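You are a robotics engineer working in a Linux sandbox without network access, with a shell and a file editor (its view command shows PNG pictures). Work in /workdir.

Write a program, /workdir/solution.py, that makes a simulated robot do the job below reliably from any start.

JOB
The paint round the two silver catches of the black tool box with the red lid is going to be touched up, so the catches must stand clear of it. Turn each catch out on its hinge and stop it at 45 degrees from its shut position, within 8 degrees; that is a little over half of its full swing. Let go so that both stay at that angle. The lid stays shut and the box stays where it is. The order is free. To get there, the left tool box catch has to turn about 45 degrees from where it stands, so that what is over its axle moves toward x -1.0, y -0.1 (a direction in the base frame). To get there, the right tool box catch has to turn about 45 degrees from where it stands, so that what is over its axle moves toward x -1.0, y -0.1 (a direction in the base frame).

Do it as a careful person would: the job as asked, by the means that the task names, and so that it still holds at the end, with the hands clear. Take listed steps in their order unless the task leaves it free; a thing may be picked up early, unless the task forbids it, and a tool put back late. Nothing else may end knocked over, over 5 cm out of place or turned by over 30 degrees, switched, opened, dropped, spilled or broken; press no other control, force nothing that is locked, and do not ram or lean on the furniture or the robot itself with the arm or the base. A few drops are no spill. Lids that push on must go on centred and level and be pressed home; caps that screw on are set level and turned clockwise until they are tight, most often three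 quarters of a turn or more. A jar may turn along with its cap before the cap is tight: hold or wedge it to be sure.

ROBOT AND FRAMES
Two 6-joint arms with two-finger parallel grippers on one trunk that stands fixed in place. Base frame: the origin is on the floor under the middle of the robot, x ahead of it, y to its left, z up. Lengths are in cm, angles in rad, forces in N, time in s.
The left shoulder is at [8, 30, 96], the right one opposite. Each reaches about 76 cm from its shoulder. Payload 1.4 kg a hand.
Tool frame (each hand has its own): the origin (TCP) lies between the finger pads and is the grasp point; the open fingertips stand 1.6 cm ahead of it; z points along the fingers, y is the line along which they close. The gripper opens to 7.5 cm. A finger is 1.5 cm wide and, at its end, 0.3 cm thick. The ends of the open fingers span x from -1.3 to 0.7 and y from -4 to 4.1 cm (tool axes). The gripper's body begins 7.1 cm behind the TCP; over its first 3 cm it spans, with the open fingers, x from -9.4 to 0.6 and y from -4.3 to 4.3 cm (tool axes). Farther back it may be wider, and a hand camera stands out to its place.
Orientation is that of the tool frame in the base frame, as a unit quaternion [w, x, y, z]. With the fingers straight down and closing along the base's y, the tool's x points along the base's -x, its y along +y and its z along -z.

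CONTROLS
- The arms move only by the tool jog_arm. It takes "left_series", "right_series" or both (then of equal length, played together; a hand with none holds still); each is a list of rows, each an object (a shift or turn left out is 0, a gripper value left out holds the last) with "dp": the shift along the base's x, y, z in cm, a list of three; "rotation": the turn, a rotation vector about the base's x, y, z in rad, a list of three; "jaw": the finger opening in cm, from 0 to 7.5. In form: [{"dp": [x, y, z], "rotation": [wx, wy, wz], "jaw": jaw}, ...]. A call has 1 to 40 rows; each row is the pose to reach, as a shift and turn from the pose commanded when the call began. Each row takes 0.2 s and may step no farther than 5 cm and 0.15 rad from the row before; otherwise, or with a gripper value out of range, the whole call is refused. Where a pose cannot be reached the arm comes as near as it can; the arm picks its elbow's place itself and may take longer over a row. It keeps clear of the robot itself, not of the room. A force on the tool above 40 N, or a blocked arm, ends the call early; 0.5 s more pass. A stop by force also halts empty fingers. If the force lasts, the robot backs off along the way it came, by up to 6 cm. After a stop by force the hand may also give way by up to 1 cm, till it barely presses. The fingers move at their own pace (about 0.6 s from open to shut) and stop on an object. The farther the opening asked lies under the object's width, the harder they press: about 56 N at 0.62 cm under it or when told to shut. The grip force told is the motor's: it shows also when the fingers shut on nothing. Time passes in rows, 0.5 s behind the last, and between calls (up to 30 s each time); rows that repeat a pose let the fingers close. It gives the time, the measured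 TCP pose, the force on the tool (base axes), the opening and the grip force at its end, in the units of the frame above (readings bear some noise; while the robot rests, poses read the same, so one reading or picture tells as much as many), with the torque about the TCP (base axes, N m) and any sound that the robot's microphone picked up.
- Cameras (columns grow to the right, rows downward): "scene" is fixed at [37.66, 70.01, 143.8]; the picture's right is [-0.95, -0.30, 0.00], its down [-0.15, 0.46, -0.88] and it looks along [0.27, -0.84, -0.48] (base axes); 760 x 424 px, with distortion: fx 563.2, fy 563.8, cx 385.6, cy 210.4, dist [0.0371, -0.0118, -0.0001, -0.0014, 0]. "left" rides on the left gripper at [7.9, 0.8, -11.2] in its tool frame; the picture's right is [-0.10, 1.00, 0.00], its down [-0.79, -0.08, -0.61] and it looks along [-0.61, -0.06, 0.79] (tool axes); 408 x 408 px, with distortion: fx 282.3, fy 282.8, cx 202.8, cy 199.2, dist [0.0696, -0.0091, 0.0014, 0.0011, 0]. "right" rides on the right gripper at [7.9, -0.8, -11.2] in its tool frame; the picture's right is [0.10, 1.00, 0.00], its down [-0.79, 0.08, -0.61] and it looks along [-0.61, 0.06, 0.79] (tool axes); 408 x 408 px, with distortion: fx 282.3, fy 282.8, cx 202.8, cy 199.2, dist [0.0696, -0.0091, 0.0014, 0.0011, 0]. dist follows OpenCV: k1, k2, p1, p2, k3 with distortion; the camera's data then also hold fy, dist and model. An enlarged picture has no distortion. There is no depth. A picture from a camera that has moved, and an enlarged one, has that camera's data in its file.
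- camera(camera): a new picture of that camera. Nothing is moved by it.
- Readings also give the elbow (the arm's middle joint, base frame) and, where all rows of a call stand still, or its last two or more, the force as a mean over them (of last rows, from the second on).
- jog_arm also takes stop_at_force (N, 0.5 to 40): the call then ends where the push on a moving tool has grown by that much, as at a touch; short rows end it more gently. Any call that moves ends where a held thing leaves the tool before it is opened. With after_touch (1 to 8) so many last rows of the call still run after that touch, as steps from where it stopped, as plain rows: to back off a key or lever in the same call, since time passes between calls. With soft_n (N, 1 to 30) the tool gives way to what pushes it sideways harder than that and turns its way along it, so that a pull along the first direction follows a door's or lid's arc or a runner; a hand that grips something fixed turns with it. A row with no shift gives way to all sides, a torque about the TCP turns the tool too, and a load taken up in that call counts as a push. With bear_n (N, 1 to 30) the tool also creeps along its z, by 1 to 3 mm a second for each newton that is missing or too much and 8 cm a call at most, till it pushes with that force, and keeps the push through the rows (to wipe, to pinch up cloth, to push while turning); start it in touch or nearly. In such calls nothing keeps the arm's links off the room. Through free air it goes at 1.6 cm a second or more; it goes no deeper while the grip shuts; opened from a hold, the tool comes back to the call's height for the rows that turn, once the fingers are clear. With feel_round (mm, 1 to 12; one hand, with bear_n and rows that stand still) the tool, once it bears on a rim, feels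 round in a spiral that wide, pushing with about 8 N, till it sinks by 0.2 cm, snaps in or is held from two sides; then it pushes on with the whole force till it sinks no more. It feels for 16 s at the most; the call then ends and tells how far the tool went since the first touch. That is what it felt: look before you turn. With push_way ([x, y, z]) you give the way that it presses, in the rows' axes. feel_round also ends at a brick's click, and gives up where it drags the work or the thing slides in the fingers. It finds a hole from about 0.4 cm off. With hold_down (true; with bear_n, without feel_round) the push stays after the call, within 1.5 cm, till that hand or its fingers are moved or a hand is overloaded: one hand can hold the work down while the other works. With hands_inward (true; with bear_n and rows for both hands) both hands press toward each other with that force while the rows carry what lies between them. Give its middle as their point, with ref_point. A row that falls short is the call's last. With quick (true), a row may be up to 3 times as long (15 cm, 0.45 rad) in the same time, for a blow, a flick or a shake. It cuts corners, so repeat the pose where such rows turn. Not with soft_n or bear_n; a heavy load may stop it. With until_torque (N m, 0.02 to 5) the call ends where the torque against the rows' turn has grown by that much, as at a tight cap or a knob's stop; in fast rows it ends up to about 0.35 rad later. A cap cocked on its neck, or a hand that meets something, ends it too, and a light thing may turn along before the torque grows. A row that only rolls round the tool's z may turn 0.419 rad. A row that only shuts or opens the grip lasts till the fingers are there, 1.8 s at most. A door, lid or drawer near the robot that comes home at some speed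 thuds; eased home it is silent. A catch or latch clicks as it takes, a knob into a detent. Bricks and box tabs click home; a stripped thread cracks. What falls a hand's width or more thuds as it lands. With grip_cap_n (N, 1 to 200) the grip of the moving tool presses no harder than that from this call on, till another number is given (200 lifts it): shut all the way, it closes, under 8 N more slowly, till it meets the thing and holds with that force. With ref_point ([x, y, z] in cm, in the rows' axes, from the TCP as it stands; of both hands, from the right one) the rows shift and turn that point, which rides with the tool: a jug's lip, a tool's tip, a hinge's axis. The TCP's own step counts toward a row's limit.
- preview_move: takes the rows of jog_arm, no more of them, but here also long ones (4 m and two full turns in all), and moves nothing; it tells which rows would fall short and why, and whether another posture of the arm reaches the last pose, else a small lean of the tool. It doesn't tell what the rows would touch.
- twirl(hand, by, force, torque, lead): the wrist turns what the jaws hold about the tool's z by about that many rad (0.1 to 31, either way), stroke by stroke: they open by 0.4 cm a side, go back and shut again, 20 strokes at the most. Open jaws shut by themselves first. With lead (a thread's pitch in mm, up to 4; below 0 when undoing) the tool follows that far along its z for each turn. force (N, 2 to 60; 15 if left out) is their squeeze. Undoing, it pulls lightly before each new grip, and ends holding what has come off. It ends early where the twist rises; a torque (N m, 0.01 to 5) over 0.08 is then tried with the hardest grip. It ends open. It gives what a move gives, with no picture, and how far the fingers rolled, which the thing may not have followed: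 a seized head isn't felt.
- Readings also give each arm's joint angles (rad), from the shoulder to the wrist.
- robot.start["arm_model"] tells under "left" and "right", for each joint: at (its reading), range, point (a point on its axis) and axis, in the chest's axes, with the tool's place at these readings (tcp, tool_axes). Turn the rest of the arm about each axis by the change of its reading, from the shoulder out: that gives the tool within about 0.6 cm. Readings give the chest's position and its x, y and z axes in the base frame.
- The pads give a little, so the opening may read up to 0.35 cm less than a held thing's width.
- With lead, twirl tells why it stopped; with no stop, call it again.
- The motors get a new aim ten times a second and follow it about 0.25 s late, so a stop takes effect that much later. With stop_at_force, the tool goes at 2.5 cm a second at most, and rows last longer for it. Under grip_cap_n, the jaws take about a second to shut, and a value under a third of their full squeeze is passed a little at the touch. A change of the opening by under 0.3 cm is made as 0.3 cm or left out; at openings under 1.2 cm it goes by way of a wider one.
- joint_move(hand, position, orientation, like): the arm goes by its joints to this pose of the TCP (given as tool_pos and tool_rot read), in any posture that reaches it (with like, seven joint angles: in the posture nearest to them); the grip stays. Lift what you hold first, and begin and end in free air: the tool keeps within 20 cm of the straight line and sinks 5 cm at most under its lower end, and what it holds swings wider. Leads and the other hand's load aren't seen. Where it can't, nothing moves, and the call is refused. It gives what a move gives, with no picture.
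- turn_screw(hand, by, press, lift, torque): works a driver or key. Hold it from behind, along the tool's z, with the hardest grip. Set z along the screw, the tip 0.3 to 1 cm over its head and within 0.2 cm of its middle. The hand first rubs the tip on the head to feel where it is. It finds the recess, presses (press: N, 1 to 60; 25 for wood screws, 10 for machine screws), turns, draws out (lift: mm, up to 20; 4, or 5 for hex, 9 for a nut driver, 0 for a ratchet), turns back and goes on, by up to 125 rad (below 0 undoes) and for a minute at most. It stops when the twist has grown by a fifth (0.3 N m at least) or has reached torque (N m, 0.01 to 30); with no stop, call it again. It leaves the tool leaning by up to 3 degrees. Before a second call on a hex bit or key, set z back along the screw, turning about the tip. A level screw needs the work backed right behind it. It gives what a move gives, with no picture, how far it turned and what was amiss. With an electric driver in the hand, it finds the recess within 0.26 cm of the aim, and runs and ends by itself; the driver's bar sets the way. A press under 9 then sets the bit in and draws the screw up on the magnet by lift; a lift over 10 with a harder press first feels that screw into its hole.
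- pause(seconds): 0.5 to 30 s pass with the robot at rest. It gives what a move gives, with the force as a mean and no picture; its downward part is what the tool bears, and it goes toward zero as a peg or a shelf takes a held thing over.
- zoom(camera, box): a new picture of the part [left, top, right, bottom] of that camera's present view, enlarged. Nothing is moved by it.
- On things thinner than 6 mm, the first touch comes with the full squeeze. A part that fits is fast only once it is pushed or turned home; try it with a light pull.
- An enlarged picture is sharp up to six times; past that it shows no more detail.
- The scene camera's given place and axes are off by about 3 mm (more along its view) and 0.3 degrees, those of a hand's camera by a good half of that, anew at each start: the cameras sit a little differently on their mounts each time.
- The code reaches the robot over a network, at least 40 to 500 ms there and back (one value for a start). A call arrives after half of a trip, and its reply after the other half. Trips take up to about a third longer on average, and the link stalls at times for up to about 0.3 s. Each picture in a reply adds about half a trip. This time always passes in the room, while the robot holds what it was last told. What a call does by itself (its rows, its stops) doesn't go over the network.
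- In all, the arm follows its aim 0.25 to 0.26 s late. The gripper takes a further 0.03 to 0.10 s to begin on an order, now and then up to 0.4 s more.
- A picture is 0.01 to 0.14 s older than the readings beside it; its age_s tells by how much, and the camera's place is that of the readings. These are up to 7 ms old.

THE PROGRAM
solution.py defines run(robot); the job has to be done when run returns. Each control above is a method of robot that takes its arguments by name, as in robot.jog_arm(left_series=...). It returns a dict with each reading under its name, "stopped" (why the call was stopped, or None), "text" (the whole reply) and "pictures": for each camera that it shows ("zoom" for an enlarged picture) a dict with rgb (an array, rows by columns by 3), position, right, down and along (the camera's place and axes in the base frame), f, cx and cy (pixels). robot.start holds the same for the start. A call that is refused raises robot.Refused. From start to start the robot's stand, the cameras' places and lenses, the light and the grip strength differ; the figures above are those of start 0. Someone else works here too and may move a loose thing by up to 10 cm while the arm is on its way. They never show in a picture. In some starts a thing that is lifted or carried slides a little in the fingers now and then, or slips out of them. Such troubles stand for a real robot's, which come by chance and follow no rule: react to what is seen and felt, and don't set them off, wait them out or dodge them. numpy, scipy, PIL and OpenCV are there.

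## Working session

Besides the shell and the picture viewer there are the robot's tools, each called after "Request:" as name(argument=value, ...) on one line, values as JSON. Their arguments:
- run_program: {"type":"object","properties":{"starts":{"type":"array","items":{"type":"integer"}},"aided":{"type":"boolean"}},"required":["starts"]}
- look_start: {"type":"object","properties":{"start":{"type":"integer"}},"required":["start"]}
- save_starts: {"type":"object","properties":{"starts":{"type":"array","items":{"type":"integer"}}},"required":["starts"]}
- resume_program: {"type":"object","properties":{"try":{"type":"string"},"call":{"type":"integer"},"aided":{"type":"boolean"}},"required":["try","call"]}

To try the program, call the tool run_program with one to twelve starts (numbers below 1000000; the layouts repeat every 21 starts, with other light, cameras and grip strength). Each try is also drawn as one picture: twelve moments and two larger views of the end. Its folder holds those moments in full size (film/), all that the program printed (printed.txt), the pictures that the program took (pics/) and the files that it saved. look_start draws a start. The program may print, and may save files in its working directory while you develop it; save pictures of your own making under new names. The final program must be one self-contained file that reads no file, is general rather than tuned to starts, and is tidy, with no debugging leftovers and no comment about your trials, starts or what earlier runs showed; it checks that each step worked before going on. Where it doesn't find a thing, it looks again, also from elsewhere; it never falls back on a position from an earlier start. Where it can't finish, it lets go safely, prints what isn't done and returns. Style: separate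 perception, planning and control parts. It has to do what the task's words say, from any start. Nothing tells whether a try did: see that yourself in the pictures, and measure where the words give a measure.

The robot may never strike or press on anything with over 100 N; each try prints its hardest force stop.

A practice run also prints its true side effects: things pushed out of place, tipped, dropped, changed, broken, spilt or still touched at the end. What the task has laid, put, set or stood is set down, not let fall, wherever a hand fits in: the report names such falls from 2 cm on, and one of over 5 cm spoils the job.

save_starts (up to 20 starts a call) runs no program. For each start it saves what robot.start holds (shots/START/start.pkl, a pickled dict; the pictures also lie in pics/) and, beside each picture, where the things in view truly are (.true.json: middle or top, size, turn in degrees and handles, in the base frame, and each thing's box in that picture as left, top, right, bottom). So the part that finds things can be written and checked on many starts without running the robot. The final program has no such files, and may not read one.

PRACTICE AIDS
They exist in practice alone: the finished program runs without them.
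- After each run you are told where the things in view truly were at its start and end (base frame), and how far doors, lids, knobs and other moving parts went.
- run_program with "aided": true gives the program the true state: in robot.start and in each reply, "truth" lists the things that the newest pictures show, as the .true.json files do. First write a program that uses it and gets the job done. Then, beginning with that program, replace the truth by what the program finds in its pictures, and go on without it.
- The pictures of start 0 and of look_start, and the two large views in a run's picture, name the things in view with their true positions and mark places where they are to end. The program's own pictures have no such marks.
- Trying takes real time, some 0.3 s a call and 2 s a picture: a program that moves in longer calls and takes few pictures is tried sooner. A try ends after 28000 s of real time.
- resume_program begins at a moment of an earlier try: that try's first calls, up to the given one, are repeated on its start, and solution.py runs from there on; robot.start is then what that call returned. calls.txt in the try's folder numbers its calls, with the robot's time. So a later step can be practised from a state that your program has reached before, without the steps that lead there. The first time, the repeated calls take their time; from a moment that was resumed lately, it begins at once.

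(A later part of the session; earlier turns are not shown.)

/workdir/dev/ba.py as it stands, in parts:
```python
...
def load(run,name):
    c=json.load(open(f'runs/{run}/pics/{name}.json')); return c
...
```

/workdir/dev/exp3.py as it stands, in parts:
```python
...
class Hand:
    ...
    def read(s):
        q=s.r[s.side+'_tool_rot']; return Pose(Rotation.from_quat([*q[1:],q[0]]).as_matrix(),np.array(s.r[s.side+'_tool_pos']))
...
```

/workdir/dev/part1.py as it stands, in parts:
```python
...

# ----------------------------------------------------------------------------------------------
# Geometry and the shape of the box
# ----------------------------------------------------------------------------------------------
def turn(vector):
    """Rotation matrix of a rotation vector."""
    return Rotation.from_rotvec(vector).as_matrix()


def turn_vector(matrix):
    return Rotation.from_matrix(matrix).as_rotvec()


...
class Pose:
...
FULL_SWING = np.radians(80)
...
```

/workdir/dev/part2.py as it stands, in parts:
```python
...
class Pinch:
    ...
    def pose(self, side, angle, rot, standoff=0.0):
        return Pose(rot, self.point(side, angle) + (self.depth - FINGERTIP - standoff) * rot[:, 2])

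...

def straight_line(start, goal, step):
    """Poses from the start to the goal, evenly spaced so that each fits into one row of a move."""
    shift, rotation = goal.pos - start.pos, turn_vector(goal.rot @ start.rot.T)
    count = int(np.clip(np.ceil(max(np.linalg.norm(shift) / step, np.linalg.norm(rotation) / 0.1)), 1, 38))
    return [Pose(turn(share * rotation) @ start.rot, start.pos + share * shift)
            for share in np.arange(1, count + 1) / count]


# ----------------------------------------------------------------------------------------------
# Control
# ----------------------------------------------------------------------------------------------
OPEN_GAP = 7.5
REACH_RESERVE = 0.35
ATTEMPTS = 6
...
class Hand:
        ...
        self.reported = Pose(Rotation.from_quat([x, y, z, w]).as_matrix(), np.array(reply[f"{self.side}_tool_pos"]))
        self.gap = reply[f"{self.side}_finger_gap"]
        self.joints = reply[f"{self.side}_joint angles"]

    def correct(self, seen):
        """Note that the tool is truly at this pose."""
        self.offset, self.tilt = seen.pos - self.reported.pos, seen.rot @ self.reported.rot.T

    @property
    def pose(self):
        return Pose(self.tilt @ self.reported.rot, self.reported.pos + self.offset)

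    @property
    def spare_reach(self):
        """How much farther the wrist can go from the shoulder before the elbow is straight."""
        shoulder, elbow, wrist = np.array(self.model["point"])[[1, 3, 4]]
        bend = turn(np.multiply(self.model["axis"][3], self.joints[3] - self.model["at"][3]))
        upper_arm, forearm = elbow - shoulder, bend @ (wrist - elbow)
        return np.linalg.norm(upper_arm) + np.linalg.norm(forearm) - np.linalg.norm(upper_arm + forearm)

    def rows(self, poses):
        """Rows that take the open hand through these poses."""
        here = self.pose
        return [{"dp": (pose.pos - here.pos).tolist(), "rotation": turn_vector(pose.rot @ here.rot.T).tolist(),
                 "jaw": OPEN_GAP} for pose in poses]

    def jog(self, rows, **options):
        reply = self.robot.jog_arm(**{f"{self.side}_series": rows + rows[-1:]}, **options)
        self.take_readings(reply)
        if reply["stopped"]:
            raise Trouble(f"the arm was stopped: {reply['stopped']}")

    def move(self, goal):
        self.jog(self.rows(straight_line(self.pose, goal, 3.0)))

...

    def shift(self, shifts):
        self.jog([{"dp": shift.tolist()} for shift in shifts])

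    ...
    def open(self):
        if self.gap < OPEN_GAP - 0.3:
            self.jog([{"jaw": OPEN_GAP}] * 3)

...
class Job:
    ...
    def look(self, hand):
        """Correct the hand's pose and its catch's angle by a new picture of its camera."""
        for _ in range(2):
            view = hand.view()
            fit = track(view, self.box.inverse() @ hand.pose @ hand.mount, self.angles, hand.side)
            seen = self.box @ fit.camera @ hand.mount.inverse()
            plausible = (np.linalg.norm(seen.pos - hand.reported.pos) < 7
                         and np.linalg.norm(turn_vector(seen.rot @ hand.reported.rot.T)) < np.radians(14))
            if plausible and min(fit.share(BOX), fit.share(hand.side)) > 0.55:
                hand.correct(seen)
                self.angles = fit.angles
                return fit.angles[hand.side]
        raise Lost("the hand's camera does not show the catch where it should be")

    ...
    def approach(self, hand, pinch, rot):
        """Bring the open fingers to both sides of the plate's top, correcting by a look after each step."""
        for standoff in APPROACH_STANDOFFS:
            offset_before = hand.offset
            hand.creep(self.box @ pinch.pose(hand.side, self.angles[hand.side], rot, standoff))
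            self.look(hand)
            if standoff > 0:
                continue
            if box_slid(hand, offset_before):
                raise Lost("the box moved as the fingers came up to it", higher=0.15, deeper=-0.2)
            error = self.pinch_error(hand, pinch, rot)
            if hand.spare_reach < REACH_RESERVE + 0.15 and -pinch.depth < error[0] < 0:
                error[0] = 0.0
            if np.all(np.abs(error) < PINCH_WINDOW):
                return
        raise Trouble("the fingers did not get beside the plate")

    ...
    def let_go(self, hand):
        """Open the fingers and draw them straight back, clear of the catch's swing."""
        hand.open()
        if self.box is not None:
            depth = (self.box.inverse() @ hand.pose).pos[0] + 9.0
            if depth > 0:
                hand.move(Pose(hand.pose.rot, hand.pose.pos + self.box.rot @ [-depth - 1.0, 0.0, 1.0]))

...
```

```bash
cd /workdir && grep -v -e '^jog left' -e 'LOOK left' runs/010_start3/printed.txt | cut -c1-190 | head -70; grep -h 'catch:' runs/010_start*/printed.txt; python3 - <<'E'
import json
for s in range(20):
    t=json.load(open(f'/workdir/shots/{s}/pics/000_scene.true.json'))
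    t=t if isinstance(t,list) else t.get('things',t)
    print(s,[x.get('pivot') for x in t if 'right' in x['name'] and 'catch' in x['name']],end='; ')
E
```

```text
SURVEY [77.    7.38 88.6 ] yaw 4.2
attitude [1. 0. 0.]
SURVEY [77.01  7.45 88.55] yaw 4.0
jog right [22.41 25.32  4.18] [61.51, -4.84, 92.61] F [-4.1, -3.1, 0.3] gap 7.5 0.0 q4 1.59 
   LOOK right [-17.49 -11.09   4.3 ] off [-1.21 -0.02  0.17] [ 0.6  -4.55  1.29] ang 3.0 TRUE 0.0 [[76.3, 18.3], [77.8, -3.7]] 0.99 0.99 spare 11.31
jog right [ 7.47  0.61 -0.8 ] [68.8, -3.91, 92.04] F [-6.0, -3.6, 2.3] gap 7.5 0.0 q4 1.293 
   LOOK right [-10.41 -10.5    4.06] off [-1.5   0.15  0.51] [ 0.35 -4.11  1.24] ang -0.1 TRUE 0.0 [[76.3, 18.3], [77.8, -3.7]] 0.99 0.97 spare 6.98
attitude [0.98 0.12 0.16]
jog right [ 3.69 -0.99  0.59] [72.81, -4.99, 92.67] F [-6.3, -2.2, 1.5] gap 7.5 0.0 q4 1.229 
   LOOK right [ -6.76 -12.08   4.88] off [-1.72 -0.13  0.7 ] [-0.1  -3.74  0.72] ang -0.9 TRUE 0.0 [[76.3, 18.3], [77.8, -3.7]] 0.99 0.97 spare 6.18
jog right [3.21 0.95 0.31] [76.11, -3.94, 93.39] F [-7.5, -2.8, 1.9] gap 7.5 0.1 q4 0.908 
   LOOK right [ -3.53 -11.31   5.63] off [-1.83 -0.19  0.73] [-0.14 -3.46  0.56] ang -0.8 TRUE 0.0 [[76.3, 18.3], [77.8, -3.7]] 0.99 0.86 spare 2.85
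jog right [ 2.17  0.37 -0.1 ] [78.23, -3.56, 93.3] F [-4.3, -2.1, 1.2] gap 7.5 0.1 q4 0.583 
   LOOK right [ -1.67 -11.19   5.45] off [-2.1  -0.33  0.64] [-0.1  -3.75  0.72] ang -1.0 TRUE 0.0 [[76.3, 18.3], [77.8, -3.7]] 0.89 0.89 spare 0.76
jog right [0.34 0.12 0.08] [78.66, -3.4, 92.85] F [6.4, 2.6, -0.7] gap 7.5 0.1 q4 0.445 
   LOOK right [ -1.58 -11.17   4.94] off [-2.43 -0.44  0.63] [-0.25 -3.44  0.82] ang -0.8 TRUE 0.0 [[76.3, 18.3], [77.8, -3.7]] 0.96 0.85 spare 0.27
jog right [-0.17  0.01  0.53] [78.37, -3.5, 92.43] F [-4.6, -1.0, 0.8] gap 7.5 0.1 q4 0.527 
   LOOK right [ -1.69 -11.31   4.57] off [-2.27 -0.48  0.62] [-0.1  -3.52  0.73] ang -1.0 TRUE 0.0 [[76.3, 18.3], [77.8, -3.7]] 0.91 0.92 spare 0.53
jog right [0.   0.17 0.91] [78.47, -3.42, 92.99] F [1.4, 0.0, -1.5] gap 7.5 0.1 q4 0.504 
   LOOK right [ -1.63 -11.34   5.1 ] off [-2.27 -0.6   0.61] [-0.27 -3.36  0.65] ang -0.9 TRUE 0.0 [[76.3, 18.3], [77.8, -3.7]] 0.99 0.78 spare 0.45
right catch: the fingers did not get beside the plate
jog right [-8.35 -0.58  1.  ] [69.85, -4.26, 95.94] F [-8.1, -4.6, 1.2] gap 7.5 0.0 q4 1.419 
jog right [-5.76  0.22 -4.  ] [64.2, -4.08, 89.96] F [5.4, 2.6, -3.6] gap 7.5 0.2 q4 1.337 
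   LOOK right [-14.71 -10.34   1.63] off [-1.14  0.09  0.24] [ 0.46 -4.12  1.09] ang 1.8 TRUE 0.0 [[76.3, 18.3], [77.8, -3.7]] 0.99 0.99 spare 7.56
jog right [ 4.74 -0.33  1.87] [68.63, -3.99, 93.13] F [-5.6, -2.4, 0.8] gap 7.5 0.0 q4 1.318 
   LOOK right [-10.63 -10.52   5.08] off [-1.54  0.19  0.44] [ 0.34 -4.38  0.93] ang -0.2 TRUE 0.0 [[76.3, 18.3], [77.8, -3.7]] 0.98 0.97 spare 7.31
attitude [0.98 0.12 0.16]
jog right [ 3.92 -0.96 -0.43] [72.89, -5.01, 92.73] F [-5.1, -1.9, 1.8] gap 7.5 0.2 q4 1.227 
   LOOK right [ -6.74 -12.09   4.94] off [-1.76 -0.1   0.72] [-0.11 -3.7   0.76] ang -0.8 TRUE 0.0 [[76.3, 18.3], [77.8, -3.7]] 1.00 0.97 spare 6.15
jog right [3.18 0.96 0.24] [76.07, -3.86, 93.51] F [-6.9, -3.0, 1.6] gap 7.5 0.0 q4 0.911 
   LOOK right [ -3.59 -11.25   5.74] off [-1.84 -0.2   0.72] [-0.17 -3.46  0.6 ] ang -0.7 TRUE 0.0 [[76.3, 18.3], [77.8, -3.7]] 0.98 0.91 spare 2.87
jog right [ 2.23  0.32 -0.21] [78.34, -3.49, 93.39] F [-1.0, -0.4, 1.0] gap 7.5 0.1 q4 0.548 
   LOOK right [ -1.65 -11.15   5.56] off [-2.18 -0.35  0.7 ] [-0.16 -3.46  0.63] ang -1.0 TRUE 0.0 [[76.3, 18.3], [77.8, -3.7]] 1.00 0.80 spare 0.61
jog right [ 0.26  0.07 -0.04] [78.73, -3.5, 93.08] F [6.3, 2.8, 0.1] gap 7.5 0.0 q4 0.438 
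   LOOK right [ -1.61 -11.3    4.96] off [-2.51 -0.45  0.65] [-0.14 -3.4   0.6 ] ang -1.0 TRUE 0.0 [[76.3, 18.2], [77.9, -3.7]] 0.96 0.81 spare 0.25
jog right [-0.21  0.14  0.49] [78.46, -3.51, 92.38] F [-4.4, -2.0, 0.3] gap 7.5 0.0 q4 0.518 
   LOOK right [ -1.75 -11.27   4.48] off [-2.4  -0.44  0.61] [-0.05 -3.67  0.6 ] ang -1.1 TRUE 0.0 [[76.3, 18.2], [77.9, -3.7]] 0.89 0.92 spare 0.50
jog right [-0.03  0.12  0.98] [78.45, -3.44, 92.93] F [4.0, 2.2, -1.0] gap 7.5 0.1 q4 0.515 
   LOOK right [ -1.63 -11.24   5.02] off [-2.3  -0.47  0.57] [-0.13 -3.63  0.57] ang -1.1 TRUE 0.0 [[76.3, 18.2], [77.9, -3.7]] 0.96 0.95 spare 0.49
right catch: the fingers did not get beside the plate
jog right [-8.35 -0.58  1.  ] [69.83, -4.24, 95.78] F [-4.7, -2.7, 1.1] gap 7.5 0.1 q4 1.422 
jog right [-5.72  0.07 -3.8 ] [64.22, -4.26, 89.91] F [-3.6, -4.3, -1.3] gap 7.5 0.0 q4 1.339 
   LOOK right [-14.74 -10.59   1.65] off [-1.23  0.1   0.27] [ 0.5  -4.07  1.02] ang 1.9 TRUE 0.0 [[76.3, 18.2], [77.9, -3.7]] 0.99 0.99 spare 7.59
jog right [ 4.76 -0.08  1.85] [68.72, -3.89, 93.08] F [-5.7, -2.3, 1.1] gap 7.5 0.1 q4 1.312 
   LOOK right [-10.61 -10.37   5.06] off [-1.61  0.23  0.45] [ 0.35 -4.42  0.81] ang -0.2 TRUE 0.0 [[76.3, 18.2], [77.9, -3.7]] 0.98 0.96 spare 7.23
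attitude [0.98 0.12 0.16]
jog right [ 3.91 -1.1  -0.41] [72.9, -5.01, 92.89] F [-5.0, -1.7, 2.3] gap 7.5 0.0 q4 1.225 
   LOOK right [ -6.78 -12.09   5.13] off [-1.83 -0.11  0.72] [-0.09 -3.66  0.61] ang -0.8 TRUE 0.0 [[76.3, 18.2], [77.9, -3.7]] 1.00 0.96 spare 6.13
jog right [3.22 0.97 0.05] [76.15, -4.04, 93.43] F [-7.6, -3.2, 1.9] gap 7.5 0.1 q4 0.908 
   LOOK right [ -3.6  -11.4    5.65] off [-1.93 -0.2   0.71] [-0.21 -3.42  0.49] ang -0.8 TRUE 0.0 [[76.3, 18.2], [77.9, -3.7]] 0.97 0.89 spare 2.85
jog right [ 2.23  0.47 -0.12] [78.53, -3.55, 93.5] F [2.4, 2.1, 0.7] gap 7.5 0.0 q4 0.518 
   LOOK right [ -1.57 -11.25   5.68] off [-2.29 -0.34  0.67] [-0.29 -3.33  0.61] ang -0.8 TRUE 0.0 [[76.3, 18.2], [77.9, -3.7]] 0.99 0.82 spare 0.50
jog right [] [78.53, -3.52, 93.23] F [0.2, 0.5, 1.0] gap 3.99 4.3 q4 0.515 
   LOOK right [ -1.62 -11.2    5.44] off [-2.33 -0.36  0.68] [-0.33 -3.17  0.57] ang -0.5 TRUE 0.1 [[76.3, 18.2], [77.9, -3.7]] 0.99 0.87 spare 0.49
jog right [-1.16 -0.08 -0.24] [77.18, -3.63, 92.98] F [-9.6, -4.7, 0.1] gap 4.0 5.2 q4 0.768 
   LOOK right [ -2.54 -11.2    5.21] off [-1.98 -0.33  0.75] [-0.23 -3.29  0.43] ang 9.2 TRUE 10.5 [[76.3, 18.2], [77.9, -3.7]] 0.96 0.77 spare 1.79
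jog right [-1.1  -0.08 -0.44] [76.42, -3.67, 92.77] F [9.2, 3.6, 0.2] gap 4.02 5.5 q4 0.871 
   LOOK right [ -3.36 -11.21   4.91] off [-1.98 -0.33  0.64] [-0.5  -2.65  0.85] ang 20.4 TRUE 17.6 [[76.3, 18.2], [77.9, -3.7]] 1.00 0.90 spare 2.54
jog right [-1.   -0.07 -0.64] [75.48, -3.66, 92.44] F [8.0, 3.6, -0.4] gap 4.02 6.1 q4 0.97 
   LOOK right [ -4.19 -11.22   4.66] off [-1.88 -0.4   0.71] [-0.45 -2.75  0.7 ] ang 28.7 TRUE 27.8 [[76.3, 18.2], [77.9, -3.7]] 1.00 0.96 spare 3.40
jog right [-0.89 -0.06 -0.78] [74.69, -3.7, 91.99] F [8.2, 3.0, -0.7] gap 4.02 5.7 q4 1.044 
   LOOK right [ -4.93 -11.22   4.25] off [-1.83 -0.42  0.74] [-0.38 -2.96  0.57] ang 37.3 TRUE 37.5 [[76.3, 18.2], [77.9, -3.7]] 1.00 0.94 spare 4.11
jog right [-0.51 -0.04 -0.56] [74.21, -3.74, 91.61] F [6.7, 2.7, 0.1] gap 4.02 5.7 q4 1.086 
   LOOK right [ -5.43 -11.22   3.88] off [-1.82 -0.42  0.75] [-0.37 -2.94  0.62] ang 43.5 TRUE 44.2 [[76.3, 18.2], [77.9, -3.7]] 1.00 0.96 spare 4.54
jog right [] [74.09, -3.88, 90.92] F [3.7, 1.0, -0.1] gap 7.5 0.0 q4 1.094 
jog right [-4.44 -0.31  1.  ] [69.56, -4.32, 89.87] F [4.8, 2.1, -3.4] gap 7.5 0.1 q4 1.426 
jog right [-5.93  0.1   1.94] [63.42, -4.54, 91.61] F [-0.6, -1.3, -3.1] gap 7.5 0.1 q4 1.433 
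   LOOK right [-15.69 -10.78   3.13] off [-1.34  0.09  0.05] [ 0.55 -4.73  1.05] ang 45.2 TRUE 44.3 [[76.3, 18.2], [77.9, -3.7]] 0.99 0.85 spare 8.90
jog right [5.69 0.18 0.37] [68.86, -4.08, 93.27] F [-3.8, -1.4, 0.7] gap 7.5 0.1 q4 1.292 
   LOOK right [-10.6  -10.58   5.32] off [-1.76  0.17  0.45] [ 0.24 -4.23  1.18] ang 44.8 TRUE 44.3 [[76.3, 18.2], [77.9, -3.7]] 0.99 0.86 spare 6.97
right catch: the fingers did not get beside the plate
right catch: the fingers did not get beside the plate
0 [[77.8, -3.7, 89.1]]; 1 [[77.8, -8.7, 89.1]]; 2 [[72.8, -8.7, 89.1]]; 3 [[77.8, -3.7, 89.1]]; 4 [[77.8, -8.7, 89.1]]; 5 [[72.8, -8.7, 89.1]]; 6 [[77.8, -3.7, 89.1]]; 7 [[77.8, -8.7, 89.1]]; 8 [[72.8, -8.7, 89.1]]; 9 [[77.8, -3.7, 89.1]]; 10 [[77.8, -8.7, 89.1]]; 11 [[72.8, -8.7, 89.1]]; 12 [[77.8, -8.7, 89.1]]; 13 [[72.8, -8.7, 89.1]]; 14 [[72.8, -8.7, 89.1]]; 15 [[72.8, -8.7, 89.1]]; 16 [[72.8, -8.7, 89.1]]; 17 [[72.8, -8.7, 89.1]]; 18 [[72.8, -8.7, 89.1]]; 19 [[72.8, -8.7, 89.1]]; 
```

```bash
cd /workdir && python3 - <<'E'
p='/workdir/dev/part2.py'; s=open(p).read()
old=s[s.index('def straight_line'):s.index('# ----------------------------------------------------------------------------------------------\n# Control')]
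new='''def straight_line(start, goal, step):
    """Poses from the start to the goal, one for each row of a move that sets off and ends gently."""
    shift, rotation = goal.pos - start.pos, turn_vector(goal.rot @ start.rot.T)
    steps = max(np.linalg.norm(shift) / step, np.linalg.norm(rotation) / 0.13)
    count = int(np.clip(np.ceil(steps * np.pi / 2), 3, 38))
    return [Pose(turn(share * rotation) @ start.rot, start.pos + share * shift)
            for share in np.sin(np.linspace(0, np.pi / 2, count + 1)[1:]) ** 2]


'''
s=s.replace(old,new)
s=s.replace("REACH_RESERVE = 0.35","REACH_RESERVE = 0.6")
old=s[s.index('    def move(self, goal):'):s.index('    def shift(self')]
new='''    def move(self, goal, step=4.0):
        self.jog(self.rows(straight_line(self.pose, goal, step)))

    def creep(self, goal):
        """Go to the goal slowly, and stop short of it rather than stretch the arm straight, where it sways."""
        ahead = goal.rot[:, 2]
        room = 0.0 if self.stretched else self.spare_reach - REACH_RESERVE
        excess = max((goal.pos - self.pose.pos) @ ahead - room, 0.0)
        poses = straight_line(self.pose, Pose(goal.rot, goal.pos - excess * ahead), np.clip(room / 8, 0.2, 0.5))
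        self.jog(self.rows(poses), stop_at_force=25)

'''
s=s.replace(old,new)
s=s.replace('''    def rows(self, poses):''','''    @property
    def stretched(self):
        return self.spare_reach < REACH_RESERVE + 0.25

    def rows(self, poses):''')
s=s.replace("if hand.spare_reach < REACH_RESERVE + 0.15 and -pinch.depth < error[0] < 0:","if hand.stretched and -pinch.depth < error[0] < 0:")
s=s.replace("self.angles = fit.angles\n                return fit.angles[hand.side]","self.angles[hand.side] = np.clip(fit.angles[hand.side], 0.0, FULL_SWING)\n                return self.angles[hand.side]")
s=s.replace("[-depth - 1.0, 0.0, 1.0]))","[-depth - 1.0, 0.0, 1.0]), step=0.8)")
open(p,'w').write(s)
E
cat dev/part1.py dev/part2.py dev/debug.py > solution.py; python3 -c "import solution"
```

```text
(no output)
```

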